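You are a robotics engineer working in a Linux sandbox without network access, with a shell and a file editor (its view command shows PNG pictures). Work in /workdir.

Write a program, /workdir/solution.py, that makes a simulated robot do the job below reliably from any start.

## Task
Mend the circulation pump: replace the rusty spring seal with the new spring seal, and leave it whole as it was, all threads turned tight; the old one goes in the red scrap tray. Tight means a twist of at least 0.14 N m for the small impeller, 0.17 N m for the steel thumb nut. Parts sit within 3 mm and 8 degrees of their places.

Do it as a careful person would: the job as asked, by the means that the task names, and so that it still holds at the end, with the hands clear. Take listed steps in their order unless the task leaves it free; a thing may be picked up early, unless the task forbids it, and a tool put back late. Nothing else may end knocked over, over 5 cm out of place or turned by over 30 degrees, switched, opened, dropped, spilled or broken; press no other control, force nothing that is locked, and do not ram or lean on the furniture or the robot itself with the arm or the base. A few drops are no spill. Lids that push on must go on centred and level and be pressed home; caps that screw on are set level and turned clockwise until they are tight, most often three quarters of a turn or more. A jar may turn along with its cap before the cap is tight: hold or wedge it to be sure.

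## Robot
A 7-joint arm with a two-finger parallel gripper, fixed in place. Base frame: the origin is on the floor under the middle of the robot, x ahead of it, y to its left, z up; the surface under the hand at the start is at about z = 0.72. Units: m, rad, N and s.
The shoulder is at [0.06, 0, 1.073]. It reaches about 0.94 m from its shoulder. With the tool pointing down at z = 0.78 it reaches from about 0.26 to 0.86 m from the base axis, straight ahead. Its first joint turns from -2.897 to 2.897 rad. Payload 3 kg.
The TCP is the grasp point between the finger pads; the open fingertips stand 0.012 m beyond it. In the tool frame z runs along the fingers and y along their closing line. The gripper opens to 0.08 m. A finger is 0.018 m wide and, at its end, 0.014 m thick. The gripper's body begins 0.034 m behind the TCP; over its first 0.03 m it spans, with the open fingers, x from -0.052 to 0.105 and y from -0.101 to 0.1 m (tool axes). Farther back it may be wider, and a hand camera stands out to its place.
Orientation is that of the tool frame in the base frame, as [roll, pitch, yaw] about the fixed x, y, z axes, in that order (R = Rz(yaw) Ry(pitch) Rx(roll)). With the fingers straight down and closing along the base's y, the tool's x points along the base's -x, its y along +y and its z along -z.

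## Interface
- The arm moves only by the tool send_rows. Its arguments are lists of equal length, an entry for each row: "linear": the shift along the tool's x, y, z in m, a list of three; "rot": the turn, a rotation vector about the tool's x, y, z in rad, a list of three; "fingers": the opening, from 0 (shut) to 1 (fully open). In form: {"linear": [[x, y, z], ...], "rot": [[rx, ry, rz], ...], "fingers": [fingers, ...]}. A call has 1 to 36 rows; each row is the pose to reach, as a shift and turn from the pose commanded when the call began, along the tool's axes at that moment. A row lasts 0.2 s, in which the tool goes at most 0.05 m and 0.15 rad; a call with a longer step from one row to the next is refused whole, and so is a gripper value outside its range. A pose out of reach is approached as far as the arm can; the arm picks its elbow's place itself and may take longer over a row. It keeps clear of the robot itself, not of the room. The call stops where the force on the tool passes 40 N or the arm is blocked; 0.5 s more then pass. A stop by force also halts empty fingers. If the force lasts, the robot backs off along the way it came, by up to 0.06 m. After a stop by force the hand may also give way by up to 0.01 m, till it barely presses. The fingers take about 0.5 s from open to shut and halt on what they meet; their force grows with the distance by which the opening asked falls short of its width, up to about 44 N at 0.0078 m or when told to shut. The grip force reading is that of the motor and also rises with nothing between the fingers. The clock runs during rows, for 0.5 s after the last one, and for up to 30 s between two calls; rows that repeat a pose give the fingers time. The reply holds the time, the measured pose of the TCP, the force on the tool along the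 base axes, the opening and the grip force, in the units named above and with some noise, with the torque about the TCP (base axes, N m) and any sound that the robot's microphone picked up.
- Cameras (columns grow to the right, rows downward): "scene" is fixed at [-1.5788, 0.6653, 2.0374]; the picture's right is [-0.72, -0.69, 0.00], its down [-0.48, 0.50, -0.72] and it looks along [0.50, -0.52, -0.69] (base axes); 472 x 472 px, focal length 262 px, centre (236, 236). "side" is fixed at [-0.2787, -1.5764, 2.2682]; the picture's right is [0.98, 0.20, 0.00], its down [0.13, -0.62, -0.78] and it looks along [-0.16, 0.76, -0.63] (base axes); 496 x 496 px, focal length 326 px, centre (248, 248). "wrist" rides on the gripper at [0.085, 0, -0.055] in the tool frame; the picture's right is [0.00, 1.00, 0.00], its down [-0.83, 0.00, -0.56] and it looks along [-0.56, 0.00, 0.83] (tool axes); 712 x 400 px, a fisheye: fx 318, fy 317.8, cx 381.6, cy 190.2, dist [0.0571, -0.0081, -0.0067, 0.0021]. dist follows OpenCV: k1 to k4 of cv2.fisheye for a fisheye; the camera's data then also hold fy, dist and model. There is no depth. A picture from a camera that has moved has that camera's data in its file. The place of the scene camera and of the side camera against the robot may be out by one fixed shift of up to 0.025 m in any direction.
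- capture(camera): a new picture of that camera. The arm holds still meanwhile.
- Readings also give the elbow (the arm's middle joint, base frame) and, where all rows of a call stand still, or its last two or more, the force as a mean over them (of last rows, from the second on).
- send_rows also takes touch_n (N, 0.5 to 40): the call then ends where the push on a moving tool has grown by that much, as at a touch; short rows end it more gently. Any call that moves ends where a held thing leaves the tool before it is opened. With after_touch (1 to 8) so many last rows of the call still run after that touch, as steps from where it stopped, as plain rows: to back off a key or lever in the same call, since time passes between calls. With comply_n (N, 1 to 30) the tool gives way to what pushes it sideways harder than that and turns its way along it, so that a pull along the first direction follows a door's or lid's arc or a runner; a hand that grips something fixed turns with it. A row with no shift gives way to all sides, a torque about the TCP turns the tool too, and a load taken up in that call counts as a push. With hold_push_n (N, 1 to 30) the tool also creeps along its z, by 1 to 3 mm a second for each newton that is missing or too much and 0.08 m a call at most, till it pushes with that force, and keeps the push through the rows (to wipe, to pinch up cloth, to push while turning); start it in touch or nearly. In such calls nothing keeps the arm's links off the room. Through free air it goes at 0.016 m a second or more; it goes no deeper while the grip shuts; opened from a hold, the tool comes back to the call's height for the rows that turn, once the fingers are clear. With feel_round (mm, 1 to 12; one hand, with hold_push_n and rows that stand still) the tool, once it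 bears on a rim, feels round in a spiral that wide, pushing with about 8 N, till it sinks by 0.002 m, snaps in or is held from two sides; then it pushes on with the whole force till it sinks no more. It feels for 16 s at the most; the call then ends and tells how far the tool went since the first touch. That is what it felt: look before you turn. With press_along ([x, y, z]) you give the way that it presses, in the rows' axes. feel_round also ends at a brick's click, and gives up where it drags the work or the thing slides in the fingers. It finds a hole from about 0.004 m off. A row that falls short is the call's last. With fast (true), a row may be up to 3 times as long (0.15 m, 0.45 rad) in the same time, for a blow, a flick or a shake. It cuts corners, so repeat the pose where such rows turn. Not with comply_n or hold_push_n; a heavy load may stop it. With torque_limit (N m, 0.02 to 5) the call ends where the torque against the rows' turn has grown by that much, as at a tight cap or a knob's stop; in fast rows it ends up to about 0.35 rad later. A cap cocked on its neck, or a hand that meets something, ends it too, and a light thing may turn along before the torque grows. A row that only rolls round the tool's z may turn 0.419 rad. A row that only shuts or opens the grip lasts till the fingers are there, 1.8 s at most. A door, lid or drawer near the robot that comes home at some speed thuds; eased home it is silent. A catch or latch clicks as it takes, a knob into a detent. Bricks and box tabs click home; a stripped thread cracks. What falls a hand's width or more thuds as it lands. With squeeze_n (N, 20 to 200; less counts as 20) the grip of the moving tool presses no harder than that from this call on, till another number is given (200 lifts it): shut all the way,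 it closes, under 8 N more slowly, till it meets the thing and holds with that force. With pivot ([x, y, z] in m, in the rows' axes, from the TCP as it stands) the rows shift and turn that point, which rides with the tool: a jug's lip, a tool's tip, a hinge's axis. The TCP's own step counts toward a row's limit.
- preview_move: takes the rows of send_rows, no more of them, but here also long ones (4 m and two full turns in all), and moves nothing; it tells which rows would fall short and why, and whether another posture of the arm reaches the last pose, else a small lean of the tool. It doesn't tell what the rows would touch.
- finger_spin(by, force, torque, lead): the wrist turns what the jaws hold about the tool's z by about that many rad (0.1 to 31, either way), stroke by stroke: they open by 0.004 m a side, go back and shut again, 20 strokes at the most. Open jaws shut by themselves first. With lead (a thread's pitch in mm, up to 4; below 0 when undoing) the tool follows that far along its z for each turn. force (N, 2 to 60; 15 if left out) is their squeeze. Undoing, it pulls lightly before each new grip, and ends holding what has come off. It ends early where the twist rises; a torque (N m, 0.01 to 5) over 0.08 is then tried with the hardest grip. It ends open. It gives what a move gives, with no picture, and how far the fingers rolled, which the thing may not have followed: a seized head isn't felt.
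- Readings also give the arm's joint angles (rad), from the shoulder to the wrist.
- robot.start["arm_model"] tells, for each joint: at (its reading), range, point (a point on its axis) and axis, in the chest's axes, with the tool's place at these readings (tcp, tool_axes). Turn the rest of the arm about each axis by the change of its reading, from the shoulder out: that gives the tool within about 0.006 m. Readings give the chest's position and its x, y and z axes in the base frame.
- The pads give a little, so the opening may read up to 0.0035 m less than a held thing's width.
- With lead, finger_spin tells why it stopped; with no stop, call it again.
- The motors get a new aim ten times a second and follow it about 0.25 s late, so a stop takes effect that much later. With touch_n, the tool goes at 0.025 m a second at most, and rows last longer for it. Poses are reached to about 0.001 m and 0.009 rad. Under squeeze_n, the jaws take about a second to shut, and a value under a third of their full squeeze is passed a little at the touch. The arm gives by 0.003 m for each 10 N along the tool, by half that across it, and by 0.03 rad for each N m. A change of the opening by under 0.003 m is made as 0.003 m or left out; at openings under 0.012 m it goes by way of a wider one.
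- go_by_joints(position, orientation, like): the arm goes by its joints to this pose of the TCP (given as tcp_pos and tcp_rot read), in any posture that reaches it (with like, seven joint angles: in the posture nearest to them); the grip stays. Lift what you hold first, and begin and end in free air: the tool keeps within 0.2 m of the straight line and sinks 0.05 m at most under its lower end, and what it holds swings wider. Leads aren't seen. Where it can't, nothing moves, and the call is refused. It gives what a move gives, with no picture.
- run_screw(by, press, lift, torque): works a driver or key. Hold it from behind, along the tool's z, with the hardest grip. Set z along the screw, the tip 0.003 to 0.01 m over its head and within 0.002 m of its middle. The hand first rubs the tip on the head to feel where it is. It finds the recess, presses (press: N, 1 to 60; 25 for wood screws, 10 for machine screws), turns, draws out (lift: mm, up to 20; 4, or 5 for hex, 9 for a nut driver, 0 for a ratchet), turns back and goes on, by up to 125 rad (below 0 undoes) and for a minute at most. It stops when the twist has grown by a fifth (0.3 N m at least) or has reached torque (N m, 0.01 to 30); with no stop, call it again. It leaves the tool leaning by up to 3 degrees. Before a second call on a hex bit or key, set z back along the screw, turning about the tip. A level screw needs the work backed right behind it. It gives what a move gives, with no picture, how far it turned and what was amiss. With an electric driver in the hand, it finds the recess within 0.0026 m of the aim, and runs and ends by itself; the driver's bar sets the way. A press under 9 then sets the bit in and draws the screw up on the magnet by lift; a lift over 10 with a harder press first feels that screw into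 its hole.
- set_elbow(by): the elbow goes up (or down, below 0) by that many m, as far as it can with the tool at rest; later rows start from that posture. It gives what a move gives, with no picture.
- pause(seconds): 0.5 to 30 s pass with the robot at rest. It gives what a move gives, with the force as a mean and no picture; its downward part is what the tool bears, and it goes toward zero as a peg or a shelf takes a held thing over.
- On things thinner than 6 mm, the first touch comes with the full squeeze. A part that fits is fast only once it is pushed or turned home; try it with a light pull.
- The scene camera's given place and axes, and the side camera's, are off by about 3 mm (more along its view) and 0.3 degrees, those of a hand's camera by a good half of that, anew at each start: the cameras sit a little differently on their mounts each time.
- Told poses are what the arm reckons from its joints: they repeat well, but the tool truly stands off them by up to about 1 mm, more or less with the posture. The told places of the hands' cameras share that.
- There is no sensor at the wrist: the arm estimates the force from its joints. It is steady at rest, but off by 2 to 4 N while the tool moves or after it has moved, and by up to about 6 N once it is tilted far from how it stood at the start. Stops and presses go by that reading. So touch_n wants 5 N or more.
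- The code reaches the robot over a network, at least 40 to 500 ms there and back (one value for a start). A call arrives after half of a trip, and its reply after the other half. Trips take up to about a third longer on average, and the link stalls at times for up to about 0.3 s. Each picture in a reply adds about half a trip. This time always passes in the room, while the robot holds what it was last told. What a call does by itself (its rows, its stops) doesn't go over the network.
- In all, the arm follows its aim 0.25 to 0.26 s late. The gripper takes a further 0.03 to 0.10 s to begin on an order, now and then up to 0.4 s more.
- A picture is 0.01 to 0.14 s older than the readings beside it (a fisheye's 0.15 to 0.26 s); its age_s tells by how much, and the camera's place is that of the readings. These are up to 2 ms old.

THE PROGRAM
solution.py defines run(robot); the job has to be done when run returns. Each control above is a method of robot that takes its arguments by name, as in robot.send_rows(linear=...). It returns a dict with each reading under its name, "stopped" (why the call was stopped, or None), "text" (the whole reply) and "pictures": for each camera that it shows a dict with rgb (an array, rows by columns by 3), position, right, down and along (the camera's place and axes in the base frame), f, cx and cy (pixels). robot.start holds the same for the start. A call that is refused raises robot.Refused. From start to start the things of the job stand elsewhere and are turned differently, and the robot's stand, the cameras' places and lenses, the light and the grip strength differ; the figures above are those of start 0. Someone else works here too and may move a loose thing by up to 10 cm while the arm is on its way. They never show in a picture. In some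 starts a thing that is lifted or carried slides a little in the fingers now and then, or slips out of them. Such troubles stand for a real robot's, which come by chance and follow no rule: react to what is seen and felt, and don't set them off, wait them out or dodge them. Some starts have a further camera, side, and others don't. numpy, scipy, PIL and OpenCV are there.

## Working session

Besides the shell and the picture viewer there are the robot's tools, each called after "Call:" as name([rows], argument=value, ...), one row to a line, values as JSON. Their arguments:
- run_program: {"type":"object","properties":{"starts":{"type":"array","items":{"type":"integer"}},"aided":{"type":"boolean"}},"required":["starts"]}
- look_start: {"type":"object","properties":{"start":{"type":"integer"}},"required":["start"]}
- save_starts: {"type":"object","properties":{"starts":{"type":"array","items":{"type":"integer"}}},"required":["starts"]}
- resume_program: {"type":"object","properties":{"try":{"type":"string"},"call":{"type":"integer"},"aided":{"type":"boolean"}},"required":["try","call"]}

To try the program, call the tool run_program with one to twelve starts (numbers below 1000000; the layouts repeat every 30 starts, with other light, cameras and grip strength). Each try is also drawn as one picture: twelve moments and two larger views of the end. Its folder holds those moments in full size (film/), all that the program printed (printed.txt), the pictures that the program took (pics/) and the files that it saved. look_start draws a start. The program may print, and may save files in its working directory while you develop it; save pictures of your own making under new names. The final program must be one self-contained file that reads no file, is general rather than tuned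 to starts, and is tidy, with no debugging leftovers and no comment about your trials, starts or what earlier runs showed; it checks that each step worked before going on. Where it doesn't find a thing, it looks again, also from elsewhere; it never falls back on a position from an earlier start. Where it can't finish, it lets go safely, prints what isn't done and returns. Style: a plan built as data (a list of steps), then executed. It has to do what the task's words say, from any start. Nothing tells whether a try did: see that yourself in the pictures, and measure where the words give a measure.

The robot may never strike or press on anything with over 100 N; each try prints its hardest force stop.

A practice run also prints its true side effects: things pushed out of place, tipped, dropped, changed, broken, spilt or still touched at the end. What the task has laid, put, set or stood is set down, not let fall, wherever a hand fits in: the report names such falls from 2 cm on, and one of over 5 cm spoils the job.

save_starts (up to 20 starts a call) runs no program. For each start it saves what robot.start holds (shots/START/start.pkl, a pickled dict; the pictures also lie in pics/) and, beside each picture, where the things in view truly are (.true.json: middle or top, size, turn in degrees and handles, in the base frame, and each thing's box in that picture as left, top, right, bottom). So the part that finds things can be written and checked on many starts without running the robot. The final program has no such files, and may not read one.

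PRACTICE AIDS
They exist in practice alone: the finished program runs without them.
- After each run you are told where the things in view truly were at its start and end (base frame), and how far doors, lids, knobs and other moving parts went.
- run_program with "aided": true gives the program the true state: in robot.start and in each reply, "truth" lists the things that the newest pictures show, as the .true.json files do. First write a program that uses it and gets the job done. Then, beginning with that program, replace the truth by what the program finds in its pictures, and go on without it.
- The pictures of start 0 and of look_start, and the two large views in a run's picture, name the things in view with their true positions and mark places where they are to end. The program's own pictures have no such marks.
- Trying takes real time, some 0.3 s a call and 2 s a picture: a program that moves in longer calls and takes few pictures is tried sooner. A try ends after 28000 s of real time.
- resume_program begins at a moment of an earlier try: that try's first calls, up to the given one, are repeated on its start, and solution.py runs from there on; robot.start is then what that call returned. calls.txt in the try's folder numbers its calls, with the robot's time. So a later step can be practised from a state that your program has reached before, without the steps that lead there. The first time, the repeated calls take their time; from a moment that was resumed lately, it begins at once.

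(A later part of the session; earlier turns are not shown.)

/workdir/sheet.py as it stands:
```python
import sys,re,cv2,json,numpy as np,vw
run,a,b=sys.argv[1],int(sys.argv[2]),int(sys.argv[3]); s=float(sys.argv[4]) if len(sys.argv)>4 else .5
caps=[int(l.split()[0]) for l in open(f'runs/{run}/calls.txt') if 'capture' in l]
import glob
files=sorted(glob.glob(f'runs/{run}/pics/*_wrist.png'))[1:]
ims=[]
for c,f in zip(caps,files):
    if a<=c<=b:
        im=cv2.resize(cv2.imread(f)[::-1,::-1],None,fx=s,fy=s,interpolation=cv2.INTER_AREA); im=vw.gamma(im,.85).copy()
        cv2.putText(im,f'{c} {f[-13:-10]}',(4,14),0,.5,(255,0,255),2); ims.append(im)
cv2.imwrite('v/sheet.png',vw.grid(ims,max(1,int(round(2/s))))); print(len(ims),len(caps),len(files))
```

Call:
run_program(starts=[212,213,214,215,216,217,218,219,220,221,222,223])

```text
start 212: the program ran to its end; ended at 1115 s after 540 calls; force stops 0; side effects: none; picture: runs/062_start212/film.png
truly, at the start (base frame, m): new spring seal middle [0.537, 0.525, 0.728], turned 135.0 degrees; small pump housing middle [0.623, 0.453, 0.828], turned -45.0 degrees; steel thumb nut middle [0.667, 0.497, 0.847], turned -45.0 degrees; steel thumb nut middle [0.569, 0.466, 0.847], turned -45.0 degrees; steel thumb nut middle [0.636, 0.399, 0.847], turned -45.0 degrees; red scrap tray top [0.353, 0.661, 0.724], turned -159.0 degrees
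truly, at the end (base frame, m): wear ring middle [0.626, 0.456, 0.832], turned 137.0 degrees; small pump housing middle [0.624, 0.454, 0.828], turned -45.0 degrees; small impeller middle [0.626, 0.456, 0.823], turned 22.0 degrees; steel thumb nut middle [0.667, 0.497, 0.847], turned -170.0 degrees; steel thumb nut middle [0.569, 0.466, 0.847], turned -83.0 degrees; steel thumb nut middle [0.636, 0.399, 0.847], turned 135.0 degrees; rusty spring seal middle [0.353, 0.662, 0.732], turned -15.0 degrees; red scrap tray top [0.353, 0.661, 0.724], turned -159.0 degrees; pump leaflet middle [0.722, 0.702, 0.853], turned -45.0 degrees; red scrap tray middle [0.353, 0.661, 0.735], turned -159.0 degrees
The pump is mended, and the rusty seal is in the scrap tray.

start 213: the program ran to its end; ended at 1123 s after 532 calls; force stops 0; side effects: none; picture: runs/062_start213/film.png
truly, at the start (base frame, m): new spring seal middle [0.538, 0.588, 0.728], turned -74.0 degrees; small pump housing middle [0.588, 0.418, 0.828], turned -45.0 degrees; steel thumb nut middle [0.632, 0.462, 0.847], turned -45.0 degrees; steel thumb nut middle [0.533, 0.431, 0.847], turned -45.0 degrees; steel thumb nut middle [0.601, 0.363, 0.847], turned -45.0 degrees; red scrap tray top [0.317, 0.677, 0.724], turned -77.0 degrees
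truly, at the end (base frame, m): new spring seal middle [0.591, 0.421, 0.799], turned -80.0 degrees; wear ring middle [0.591, 0.421, 0.832], turned -78.0 degrees; small pump housing middle [0.589, 0.418, 0.828], turned -45.0 degrees; small impeller middle [0.591, 0.421, 0.823], turned 102.0 degrees; steel thumb nut middle [0.632, 0.462, 0.847], turned 141.0 degrees; steel thumb nut middle [0.533, 0.431, 0.847], turned -108.0 degrees; steel thumb nut middle [0.601, 0.363, 0.847], turned 126.0 degrees; rusty spring seal middle [0.317, 0.677, 0.732], turned -51.0 degrees; red scrap tray top [0.317, 0.678, 0.724], turned -77.0 degrees; pump leaflet middle [0.668, 0.689, 0.853], turned -36.0 degrees; red scrap tray middle [0.317, 0.678, 0.735], turned -77.0 degrees
The pump is mended, and the rusty seal is in the scrap tray.

start 214: the program ran to its end; ended at 1169 s after 533 calls; force stops 0; side effects: none; picture: runs/062_start214/film.png
truly, at the start (base frame, m): new spring seal middle [0.423, 0.546, 0.728], turned -180.0 degrees; small pump housing middle [0.588, 0.418, 0.828], turned -45.0 degrees; steel thumb nut middle [0.632, 0.462, 0.847], turned -45.0 degrees; steel thumb nut middle [0.533, 0.431, 0.847], turned -45.0 degrees; steel thumb nut middle [0.601, 0.363, 0.847], turned -45.0 degrees; red scrap tray top [0.452, 0.67, 0.724], turned -8.0 degrees
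truly, at the end (base frame, m): wear ring middle [0.59, 0.421, 0.832], turned 126.0 degrees; small pump housing middle [0.588, 0.419, 0.828], turned -45.0 degrees; small impeller middle [0.591, 0.421, 0.823], turned -114.0 degrees; steel thumb nut middle [0.632, 0.462, 0.847], turned 136.0 degrees; steel thumb nut middle [0.533, 0.431, 0.847], turned -73.0 degrees; steel thumb nut middle [0.601, 0.363, 0.847], turned 126.0 degrees; rusty spring seal middle [0.452, 0.671, 0.732], turned -45.0 degrees; red scrap tray top [0.452, 0.67, 0.724], turned -8.0 degrees; red scrap tray middle [0.452, 0.67, 0.735], turned -8.0 degrees; pump leaflet middle [0.637, 0.761, 0.853], turned -45.0 degrees
The pump is mended, and the rusty seal is in the scrap tray.

start 215: the program ran to its end; ended at 1134 s after 534 calls; force stops 0; side effects: none; picture: runs/062_start215/film.png
truly, at the start (base frame, m): new spring seal middle [0.513, 0.387, 0.728], turned -92.0 degrees; small pump housing middle [0.623, 0.241, 0.828], turned -45.0 degrees; steel thumb nut middle [0.667, 0.285, 0.847], turned -45.0 degrees; steel thumb nut middle [0.569, 0.254, 0.847], turned -45.0 degrees; steel thumb nut middle [0.636, 0.187, 0.847], turned -45.0 degrees; red scrap tray top [0.409, 0.496, 0.724], turned 94.0 degrees
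truly, at the end (base frame, m): wear ring middle [0.626, 0.244, 0.832], turned 143.0 degrees; small pump housing middle [0.624, 0.242, 0.828], turned -45.0 degrees; small impeller middle [0.626, 0.244, 0.823], turned -42.0 degrees; steel thumb nut middle [0.667, 0.285, 0.847], turned 111.0 degrees; steel thumb nut middle [0.569, 0.254, 0.847], turned -76.0 degrees; steel thumb nut middle [0.636, 0.187, 0.847], turned 122.0 degrees; rusty spring seal middle [0.409, 0.496, 0.732], turned -45.0 degrees; red scrap tray top [0.409, 0.497, 0.724], turned 94.0 degrees; pump leaflet middle [0.641, 0.608, 0.853], turned -47.0 degrees; red scrap tray middle [0.409, 0.497, 0.735], turned 94.0 degrees
The pump is mended, and the rusty seal is in the scrap tray.

start 216: the program ran to its end; ended at 1116 s after 535 calls; force stops 0; side effects: none; picture: runs/062_start216/film.png
truly, at the start (base frame, m): new spring seal middle [0.338, 0.415, 0.728], turned 102.0 degrees; small pump housing middle [0.553, 0.312, 0.828], turned -45.0 degrees; small impeller middle [0.555, 0.315, 0.823], turned -45.0 degrees; steel thumb nut middle [0.596, 0.356, 0.847], turned -45.0 degrees; steel thumb nut middle [0.498, 0.325, 0.847], turned -45.0 degrees; steel thumb nut middle [0.565, 0.258, 0.847], turned -45.0 degrees; red scrap tray top [0.468, 0.492, 0.724], turned 118.0 degrees
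truly, at the end (base frame, m): wear ring middle [0.555, 0.315, 0.832], turned 137.0 degrees; small pump housing middle [0.553, 0.313, 0.828], turned -45.0 degrees; small impeller middle [0.555, 0.315, 0.823], turned -5.0 degrees; steel thumb nut middle [0.596, 0.356, 0.847], turned 107.0 degrees; steel thumb nut middle [0.498, 0.325, 0.847], turned -57.0 degrees; steel thumb nut middle [0.565, 0.258, 0.847], turned 118.0 degrees; rusty spring seal middle [0.469, 0.492, 0.732], turned -45.0 degrees; red scrap tray top [0.468, 0.492, 0.724], turned 118.0 degrees; red scrap tray middle [0.468, 0.492, 0.735], turned 118.0 degrees; pump leaflet middle [0.631, 0.631, 0.853], turned -46.0 degrees
The pump is mended, and the rusty seal is in the scrap tray.

start 217: the program ran to its end; ended at 1199 s after 546 calls; force stops 0; side effects: none; picture: runs/062_start217/film.png
truly, at the start (base frame, m): new spring seal middle [0.623, 0.509, 0.728], turned -28.0 degrees; small pump housing middle [0.623, 0.312, 0.828], turned -45.0 degrees; steel thumb nut middle [0.667, 0.356, 0.847], turned -45.0 degrees; steel thumb nut middle [0.569, 0.325, 0.847], turned -45.0 degrees; steel thumb nut middle [0.636, 0.258, 0.847], turned -45.0 degrees; red scrap tray top [0.482, 0.412, 0.724], turned -15.0 degrees; red scrap tray middle [0.482, 0.412, 0.735], turned -15.0 degrees
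truly, at the end (base frame, m): wear ring middle [0.626, 0.315, 0.832], turned 140.0 degrees; small pump housing middle [0.624, 0.313, 0.828], turned -45.0 degrees; small impeller middle [0.626, 0.315, 0.823], turned 0.0 degrees; steel thumb nut middle [0.667, 0.356, 0.847], turned 132.0 degrees; steel thumb nut middle [0.569, 0.325, 0.847], turned -67.0 degrees; steel thumb nut middle [0.636, 0.258, 0.847], turned 130.0 degrees; rusty spring seal middle [0.482, 0.413, 0.732], turned -45.0 degrees; red scrap tray top [0.482, 0.412, 0.724], turned -15.0 degrees; red scrap tray middle [0.482, 0.412, 0.735], turned -15.0 degrees; pump leaflet middle [0.684, 0.644, 0.853], turned -43.0 degrees
The pump is mended, and the rusty seal is in the scrap tray.

start 218: the program ran to its end; ended at 1063 s after 528 calls; force stops 0; side effects: none; picture: runs/062_start218/film.png
truly, at the start (base frame, m): new spring seal middle [0.517, 0.608, 0.728], turned 128.0 degrees; small pump housing middle [0.588, 0.418, 0.828], turned -45.0 degrees; steel thumb nut middle [0.631, 0.462, 0.847], turned -45.0 degrees; steel thumb nut middle [0.533, 0.431, 0.847], turned -45.0 degrees; steel thumb nut middle [0.601, 0.364, 0.847], turned -45.0 degrees; red scrap tray top [0.412, 0.528, 0.724], turned 101.0 degrees
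truly, at the end (base frame, m): wear ring middle [0.59, 0.421, 0.832], turned 128.0 degrees; small pump housing middle [0.588, 0.419, 0.828], turned -45.0 degrees; small impeller middle [0.59, 0.421, 0.823], turned -17.0 degrees; steel thumb nut middle [0.631, 0.462, 0.847], turned 140.0 degrees; steel thumb nut middle [0.533, 0.431, 0.847], turned -88.0 degrees; steel thumb nut middle [0.601, 0.364, 0.847], turned 127.0 degrees; rusty spring seal middle [0.412, 0.528, 0.732], turned -45.0 degrees; red scrap tray top [0.412, 0.528, 0.724], turned 101.0 degrees; red scrap tray middle [0.412, 0.528, 0.735], turned 101.0 degrees; pump leaflet middle [0.663, 0.693, 0.853], turned -35.0 degrees
The pump is mended, and the rusty seal is in the scrap tray.

start 219: the program ran to its end; ended at 1118 s after 548 calls; force stops 0; side effects: none; picture: runs/062_start219/film.png
truly, at the start (base frame, m): new spring seal middle [0.503, 0.605, 0.728], turned 160.0 degrees; small pump housing middle [0.588, 0.418, 0.828], turned -45.0 degrees; small impeller middle [0.591, 0.421, 0.823], turned -45.0 degrees; steel thumb nut middle [0.632, 0.462, 0.847], turned -45.0 degrees; steel thumb nut middle [0.533, 0.431, 0.847], turned -45.0 degrees; steel thumb nut middle [0.601, 0.363, 0.847], turned -45.0 degrees; red scrap tray top [0.391, 0.675, 0.724], turned 88.0 degrees
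truly, at the end (base frame, m): new spring seal middle [0.591, 0.421, 0.799], turned 160.0 degrees; wear ring middle [0.59, 0.421, 0.832], turned 169.0 degrees; small pump housing middle [0.588, 0.419, 0.828], turned -45.0 degrees; small impeller middle [0.591, 0.421, 0.823], turned 0.0 degrees; steel thumb nut middle [0.632, 0.462, 0.847], turned 130.0 degrees; steel thumb nut middle [0.533, 0.431, 0.847], turned -84.0 degrees; steel thumb nut middle [0.601, 0.363, 0.847], turned 128.0 degrees; rusty spring seal middle [0.391, 0.676, 0.732], turned -66.0 degrees; red scrap tray top [0.391, 0.675, 0.724], turned 88.0 degrees; red scrap tray middle [0.391, 0.675, 0.735], turned 88.0 degrees; pump leaflet middle [0.571, 0.796, 0.853], turned -45.0 degrees
park wear ring: the part has left the fingers
The pump is mended, and the rusty seal is in the scrap tray.

start 220: the program ran to its end; ended at 125 s after 72 calls; force stops 0; side effects: none; picture: runs/062_start220/film.png
truly, at the start (base frame, m): new spring seal middle [0.367, 0.522, 0.728], turned 87.0 degrees; small pump housing middle [0.482, 0.383, 0.828], turned -45.0 degrees; steel thumb nut middle [0.525, 0.426, 0.847], turned -45.0 degrees; steel thumb nut middle [0.427, 0.395, 0.847], turned -45.0 degrees; steel thumb nut middle [0.495, 0.328, 0.847], turned -45.0 degrees; red scrap tray top [0.261, 0.668, 0.724], turned -170.0 degrees
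truly, at the end (base frame, m): new spring seal middle [0.367, 0.522, 0.728], turned 87.0 degrees; small pump housing middle [0.482, 0.383, 0.828], turned -45.0 degrees; red scrap tray top [0.261, 0.668, 0.724], turned -170.0 degrees
survey: the pump is not to be seen
survey: the pump is not to be seen
survey: the pump is not to be seen
survey: the arm has fallen short
survey: the arm has fallen short
survey: the arm has fallen short
Not done: survey; take off left nut; park left nut; take off right nut; park right nut; take off rear nut; park rear nut; take off housing; park housing; take off wear ring; park wear ring; take off impeller; park impeller; take off rusty seal; scrap rusty seal; put on new seal; put on impeller; tighten impeller; put on wear ring; put on housing; put on left nut; put on right nut; put on rear nut; tighten left nut; tighten right nut; tighten rear nut; scrap rusty seal; withdraw

start 221: the program ran to its end; ended at 1237 s after 557 calls; force stops 0; side effects: none; picture: runs/062_start221/film.png
truly, at the start (base frame, m): new spring seal middle [0.368, 0.42, 0.728], turned -12.0 degrees; small pump housing middle [0.553, 0.383, 0.828], turned -45.0 degrees; steel thumb nut middle [0.596, 0.426, 0.847], turned -45.0 degrees; steel thumb nut middle [0.498, 0.395, 0.847], turned -45.0 degrees; steel thumb nut middle [0.565, 0.328, 0.847], turned -45.0 degrees; red scrap tray top [0.393, 0.615, 0.724], turned -40.0 degrees; red scrap tray middle [0.393, 0.615, 0.735], turned -40.0 degrees
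truly, at the end (base frame, m): wear ring middle [0.555, 0.385, 0.832], turned 132.0 degrees; small pump housing middle [0.553, 0.383, 0.828], turned -46.0 degrees; small impeller middle [0.555, 0.385, 0.823], turned -8.0 degrees; steel thumb nut middle [0.596, 0.426, 0.847], turned 116.0 degrees; steel thumb nut middle [0.498, 0.395, 0.847], turned -44.0 degrees; steel thumb nut middle [0.565, 0.328, 0.847], turned -160.0 degrees; rusty spring seal middle [0.393, 0.616, 0.732], turned -45.0 degrees; red scrap tray top [0.394, 0.616, 0.724], turned -40.0 degrees; pump leaflet middle [0.618, 0.701, 0.853], turned -45.0 degrees; red scrap tray middle [0.394, 0.616, 0.735], turned -40.0 degrees
The pump is mended, and the rusty seal is in the scrap tray.

start 222: the program ran to its end; ended at 1177 s after 591 calls; force stops 0; side effects: none; picture: runs/062_start222/film.png
truly, at the start (base frame, m): new spring seal middle [0.609, 0.498, 0.728], turned 111.0 degrees; small pump housing middle [0.623, 0.312, 0.828], turned -45.0 degrees; steel thumb nut middle [0.667, 0.356, 0.847], turned -45.0 degrees; steel thumb nut middle [0.569, 0.325, 0.847], turned -45.0 degrees; steel thumb nut middle [0.636, 0.257, 0.847], turned -45.0 degrees; red scrap tray top [0.476, 0.579, 0.724], turned 8.0 degrees
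truly, at the end (base frame, m): wear ring middle [0.626, 0.315, 0.832], turned 139.0 degrees; small pump housing middle [0.624, 0.313, 0.828], turned -45.0 degrees; small impeller middle [0.626, 0.315, 0.823], turned -101.0 degrees; steel thumb nut middle [0.667, 0.356, 0.847], turned -171.0 degrees; steel thumb nut middle [0.569, 0.325, 0.847], turned -80.0 degrees; steel thumb nut middle [0.636, 0.257, 0.847], turned 117.0 degrees; rusty spring seal middle [0.476, 0.579, 0.732], turned -30.0 degrees; red scrap tray top [0.476, 0.579, 0.724], turned 8.0 degrees; red scrap tray middle [0.476, 0.579, 0.735], turned 8.0 degrees; pump leaflet middle [0.649, 0.682, 0.853], turned -44.0 degrees
The pump is mended, and the rusty seal is in the scrap tray.

start 223: the program ran to its end; ended at 1136 s after 542 calls; force stops 0; side effects: none; picture: runs/062_start223/film.png
truly, at the start (base frame, m): new spring seal middle [0.606, 0.527, 0.728], turned 63.0 degrees; small pump housing middle [0.623, 0.383, 0.828], turned -45.0 degrees; steel thumb nut middle [0.667, 0.426, 0.847], turned -45.0 degrees; steel thumb nut middle [0.569, 0.395, 0.847], turned -45.0 degrees; steel thumb nut middle [0.636, 0.328, 0.847], turned -45.0 degrees; red scrap tray top [0.482, 0.621, 0.724], turned -90.0 degrees
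truly, at the end (base frame, m): wear ring middle [0.626, 0.386, 0.832], turned 134.0 degrees; small pump housing middle [0.623, 0.383, 0.828], turned -45.0 degrees; small impeller middle [0.626, 0.385, 0.823], turned 8.0 degrees; steel thumb nut middle [0.667, 0.426, 0.847], turned 137.0 degrees; steel thumb nut middle [0.569, 0.395, 0.847], turned -67.0 degrees; steel thumb nut middle [0.636, 0.328, 0.847], turned 127.0 degrees; rusty spring seal middle [0.484, 0.622, 0.732], turned -60.0 degrees; red scrap tray top [0.482, 0.621, 0.724], turned -90.0 degrees; red scrap tray middle [0.482, 0.621, 0.735], turned -90.0 degrees; pump leaflet middle [0.653, 0.758, 0.853], turned -45.0 degrees
The pump is mended, and the rusty seal is in the scrap tray.
```

```bash
cd /workdir && python3 sheet.py 062_start220 0 100 0.4 && cat runs/062_start220/calls.txt | tr '\n' ';' && cat src/b_vision.py
```

```text
37 37 37
1 0.2 s capture;2 3.7 s send_rows;3 4.0 s capture;4 7.3 s send_rows;5 7.7 s capture;6 11.0 s send_rows;7 11.4 s capture;8 13.8 s send_rows;9 14.2 s capture;10 16.7 s send_rows;11 17.0 s capture;12 20.3 s send_rows;13 20.7 s capture;14 24.2 s send_rows;15 24.5 s capture;16 27.1 s send_rows;17 27.5 s capture;18 30.2 s send_rows;19 30.5 s capture;20 34.5 s send_rows;21 34.9 s capture;22 38.4 s send_rows;23 38.8 s capture;24 40.0 s capture;25 42.0 s send_rows;26 42.4 s capture;27 45.5 s send_rows;28 45.9 s capture;29 48.9 s send_rows;30 49.3 s capture;31 52.6 s send_rows;32 53.0 s capture;33 57.7 s send_rows;34 58.0 s capture;35 61.6 s send_rows;36 62.0 s capture;37 65.6 s send_rows;38 66.0 s capture;39 67.2 s capture;40 69.2 s send_rows;41 69.6 s capture;42 72.7 s send_rows;43 73.0 s capture;44 76.1 s send_rows;45 76.5 s capture;46 79.9 s send_rows;47 80.3 s capture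;48 83.7 s send_rows;49 84.1 s capture;50 87.7 s send_rows;51 88.1 s capture;52 92.5 s send_rows;53 92.9 s capture;54 94.1 s capture;55 96.2 s send_rows;56 96.5 s capture;57 99.5 s send_rows;58 99.9 s capture;59 103.3 s send_rows;60 103.6 s capture;61 107.1 s send_rows;62 107.5 s capture;63 110.9 s send_rows;64 111.3 s capture;65 116.0 s send_rows;66 116.4 s capture;67 119.5 s send_rows;68 119.8 s capture;69 121.7 s send_rows;70 122.0 s capture;71 123.9 s send_rows;72 125.2 s send_rows;# ---------------------------------------------------------------- pictures

class View:
    """A wrist picture that is read at points of the room."""

    def __init__(self, picture, tcp, axes, opening, mount, carried=()):
        self.picture, self.tcp, self.axes, self.opening = picture, tcp, axes, opening
        self.carried = carried  # the shape and the pose of what the hand holds
        log = np.log(np.asarray(picture["rgb"], np.float32) + 12)
        # Channels: lightness, redness, blueness.
        mix = np.float32([[1 / 3, 1 / 3, 1 / 3], [1, -1, 0], [-0.5, -0.5, 1]])
        self.colour = cv2.GaussianBlur(log @ mix.T, (0, 0), 0.9)
        self.slopes = [cv2.Sobel(self.colour, cv2.CV_32F, *way, scale=1 / 8) for way in ((1, 0), (0, 1))]
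        self.set_mount(mount)

    def set_mount(self, mount):
        """Corrects the camera's told place by a shift and a turn in its own axes."""
        told = np.array([self.picture[key] for key in ("right", "down", "along")], float)
        self.eye = np.asarray(self.picture["position"], float) + mount[:3] @ told
        self.frame = Rotation.from_rotvec(mount[3:]).as_matrix() @ told

    def pixels(self, points):
        lens = self.picture
        x, y, z = np.moveaxis((points - self.eye) @ self.frame.T, -1, 0)
        radius = np.hypot(x, y) + 1e-12
        angle = np.minimum(np.arctan2(radius, z), 1.4)
        bent = angle * np.polyval([*lens["dist"][::-1], 1], angle ** 2) / radius
        return np.stack([lens["cx"] + lens["f"] * bent * x, lens["cy"] + lens["fy"] * bent * y], -1)

    def sees(self, points):
        """Which points lie inside the picture and are not behind the fingers."""
        pixels, lens = self.pixels(points), self.picture
        seen = ((pixels > 2) & (pixels < np.array(self.colour.shape[1::-1]) - 3)).all(-1)
        seen &= np.hypot(pixels[..., 0] - lens["cx"], pixels[..., 1] - lens["cy"]) < 1.14 * lens["f"]
        eye = (self.eye - self.tcp) @ self.axes
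        ray = (points - self.eye) @ self.axes + 1e-9
        for low, high in hand_boxes(self.opening)[:5]:
            a, b = (low - eye) / ray, (high - eye) / ray
            enter, leave = np.minimum(a, b).max(-1), np.maximum(a, b).min(-1)
            seen &= (enter > leave) | (enter > 0.99) | (leave < 0)
        return seen

    @staticmethod
    def sample(image, pixels):
        count = pixels.size // 2
        rows = np.resize(pixels.astype(np.float32), (count // 1024 + 1, 1024, 2))
        values = cv2.remap(image, rows, None, cv2.INTER_LINEAR).reshape(-1, 3)
        return values[:count].reshape(*pixels.shape[:-1], 3)

    def colours(self, points):
        return self.sample(self.colour, self.pixels(points))

    def edges(self, points, tangents):
        """How fast the colour changes across and along the given lines."""
        pixels = self.pixels(points)
        way = self.pixels(points + 1e-4 * tangents) - pixels
        way /= np.linalg.norm(way, axis=-1, keepdims=True) + 1e-12
        dx, dy = (self.sample(slope, pixels) for slope in self.slopes)
        across, along = dx * way[..., 1:] - dy * way[..., :1], dx * way[..., :1] + dy * way[..., 1:]
        return np.linalg.norm(across, axis=-1), np.linalg.norm(along, axis=-1)


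def hidden(points, eye, shape, pose):
    """Which points have the shape between them and the eye."""
    points = local(pose, points)
    ray = local(pose, eye) - points
    covered = np.zeros(points.shape[:-1], bool)
    for drum in shape:
        ends = [np.clip((z - points[..., 2]) / ray[..., 2], 0, 1) for z in (drum.bottom + 3e-4, drum.top - 3e-4)]
        low, high = np.minimum(*ends), np.maximum(*ends)
        offset, flat = [drum.x, drum.y] - points[..., :2], ray[..., :2]
        nearest = np.clip((offset * flat).sum(-1) / ((flat ** 2).sum(-1) + 1e-12), low, high)
        gap = np.linalg.norm(offset - nearest[..., None] * flat, axis=-1)
        covered |= (high > low) & (gap < drum.radius - 3e-4)
    return covered


def outline(view, shape, pose):
    """Points and tangents of the rims and flanks that the view shows of a shape."""
    points, tangents, eye = [], [], local(pose, view.eye)
    for drum in (drum for drum in shape if tipped(pose) or not drum.plain):
        middle = np.array([drum.x, drum.y, 0])
        near_end = drum.top if eye[2] > drum.bottom else drum.bottom
        for radius, z in ((drum.radius, drum.top), (drum.radius, drum.bottom), (drum.bore, near_end)):
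            angles = np.linspace(0, 2 * np.pi, int(min(radius / 2.5e-4, 90)), endpoint=False)
            points.append(middle + radius * heading(angles) + z * UP)
            tangents.append(heading(angles + np.pi / 2))
        dx, dy, _ = eye - middle
        if np.hypot(dx, dy) > 1.5 * drum.radius:
            heights = np.arange(drum.bottom + 0.001, drum.top, 0.002)[:, None] * UP
            for side in (-1, 1):
                angle = np.arctan2(dy, dx) + side * np.arccos(drum.radius / np.hypot(dx, dy))
                points.append(middle + drum.radius * heading(angle) + heights)
                tangents.append(np.tile(UP, (len(heights), 1)))
    points, tangents = placed(pose, np.concatenate(points)), np.concatenate(tangents) @ axes_of(pose).T
    facing = ~hidden(points, view.eye, shape, pose)
    shown = facing & view.sees(points)
    return points[shown], tangents[shown], shown.sum() / max(facing.sum(), 1)


def fit(view, shape, pose, reach, free="xy", turn=0.1):
    """Slides the outline of a shape onto the picture's edges.

    free names the entries of the pose that may change (w is the yaw), by about reach or turn.
    Gives the best pose and how well it matches, from 0 (not at all) to 1.
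    """
    pose = np.array(pose, float)
    columns = ["xyzw".index(name) for name in free]
    span = np.array([reach, reach, reach, turn])
    while True:
        points, tangents, share = outline(view, shape, pose)
        if share < 0.4:
            return pose, 0.0
        if span[0] < 2e-4:
            across, along = view.edges(points, tangents)
            return pose, float(np.mean((across ** 2 - along ** 2) / (across ** 2 + along ** 2 + 4e-4)))
        count = max(2, int(np.ceil(span[0] / 9e-4)))
        steps = np.zeros(((2 * count + 1) ** len(free), 4))
        steps[:, columns] = np.indices([2 * count + 1] * len(free)).reshape(len(free), -1).T - count
        steps *= span / count
        cos, sin = np.cos(steps[:, None, 3:]), np.sin(steps[:, None, 3:])

        def turned(vectors):
            level = vectors * [1, 1, 0]
            return vectors + (cos - 1) * level + sin * np.cross(UP, level)

        moved = pose[:3] + steps[:, None, :3] + turned(points - pose[:3])
        across, along = view.edges(moved, turned(tangents))
        pose[:4] += steps[np.argmax(np.sqrt(np.maximum(across - 0.5 * along, 0) + 0.01).sum(1))]
        span = span / count * 0.8


def fit_fallen(view, shape, pose, reach):
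    """The same for a shape that may have to be turned a little, too."""
    return fit(view, shape, fit(view, shape, pose, reach)[0], 0.0018, "xyw", 0.13)


def floor_grid(centre, half, cell, z):
    """A level square of points about a centre."""
    steps = np.arange(-half, half + cell / 2, cell)
    x, y = np.meshgrid(centre[0] + steps, centre[1] + steps, indexing="ij")
    return np.stack([x, y, np.full_like(x, z)], -1)


def ramp(values, zero, one):
    return np.clip((values - zero) / (one - zero), 0, 1)


def ring_mean(image, inner, outer, cell):
    """The mean of a map over a ring about each cell."""
    count = int(np.ceil(outer / cell))
    radius = cell * np.hypot(*np.mgrid[-count:count + 1, -count:count + 1])
    ring = ((radius >= inner) & (radius <= outer)).astype(np.float32)
    return cv2.filter2D(image.astype(np.float32), -1, ring / ring.sum(), borderType=cv2.BORDER_CONSTANT)


def peaks(score, size, count):
    """The indices of the highest local maxima of a map."""
    where = np.argwhere(score == ndimage.maximum_filter(score, size))
    return [tuple(index) for index in where[np.argsort(-score[tuple(where.T)])[:count]]]


def spot_pump(view, level):
    """Looks for a black drum with three grey nuts over a blue plate. Gives a rough pose and a score."""
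    cell = 0.003
    usual = np.median(view.colour[40:-80, 150:-100].reshape(-1, 3), axis=0)

    def layer(height):
        points = floor_grid(view.tcp, 0.66, cell, level + height)
        light, red, blue = np.moveaxis(view.colours(points) - usual, -1, 0)
        return points, light, red, blue, view.sees(points)

    _, light, red, blue, seen = layer(0.007)
    plate = ring_mean(seen * ramp(blue, 0.17, 0.4), 0.04, 0.09, cell)
    _, light, red, blue, seen = layer(0.122)
    black = np.where(seen, ramp(light, -0.6, -1.0) * ramp(blue, 0.55, 0.35), 0.5)
    drum = ring_mean(black, 0.018, 0.04, cell) * np.minimum(plate / 0.16, 1)
    drum *= (1 - ring_mean(black * seen, 0.075, 0.1, cell)) * (ring_mean(seen, 0, 0.04, cell) > 0.3)
    points, light, red, blue, seen = layer(0.134)
    grey = np.where(seen, ramp(light, -0.8, -0.4) * ramp(blue, -0.04, 0.06) * ramp(blue, 0.5, 0.35), 0.3)
    nut = ring_mean(grey, 0, 0.01, cell) - 0.6 * ring_mean(grey, 0.016, 0.022, cell)
    best, yaws = (None, 0.0), np.radians(np.arange(-180, 180, 2.0))
    near = np.indices((17, 17)).reshape(2, -1).T - 8
    arms = np.rint(heading(yaws[:, None] + STUD_ANGLES)[..., :2] * 0.058 / cell).astype(int)
    for peak in peaks(drum, 15, 12):
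        centres = np.clip(peak + near, 21, len(nut) - 22)
        at = centres[:, None, None] + arms
        score = nut[at[..., 0], at[..., 1]].mean(-1) * drum[tuple(centres.T)][:, None]
        i, j = np.unravel_index(np.argmax(score), score.shape)
        if score[i, j] > best[1]:
            best = np.array([*points[tuple(centres[i])][:2], level, yaws[j]]), float(score[i, j])
    return best


def calibrate(views, pump):
    """Finds the pump's pose and the camera's mounting error from the nuts in several views.

    Gives both, and the largest miss of a well-seen nut in pixels.
    """
    tops = np.c_[STUDS, [0.134] * 3]
    mount = np.zeros(6)
    for reach in (0.012, 0.002):
        sightings = []
        for view in views:
            view.set_mount(mount)
            for stud, top in enumerate(placed(pump, tops)):
                pose, match = fit(view, NUT.shape, [*(top - 0.013 * UP), 0], reach)
                if match > 0.3:
                    sightings.append((view, stud, view.pixels(pose[:3] + 0.013 * UP)))

        def misses(unknown):
            guess = placed(np.array([*unknown[:2], pump[2], unknown[2]]), tops)
            for view in views:
                view.set_mount(unknown[3:])
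            off = [view.pixels(guess[stud]) - pixel for view, stud, pixel in sightings]
            return np.r_[np.ravel(off), unknown[3:6] / 0.004, unknown[6:] / 0.006]

        found = least_squares(misses, np.r_[pump[[0, 1, 3]], mount], loss="soft_l1", x_scale=0.001).x
        pump, mount = np.array([*found[:2], pump[2], found[2]]), found[3:]
    off = np.linalg.norm(misses(found)[:-6].reshape(-1, 2), axis=1)
    return pump, mount, off
```

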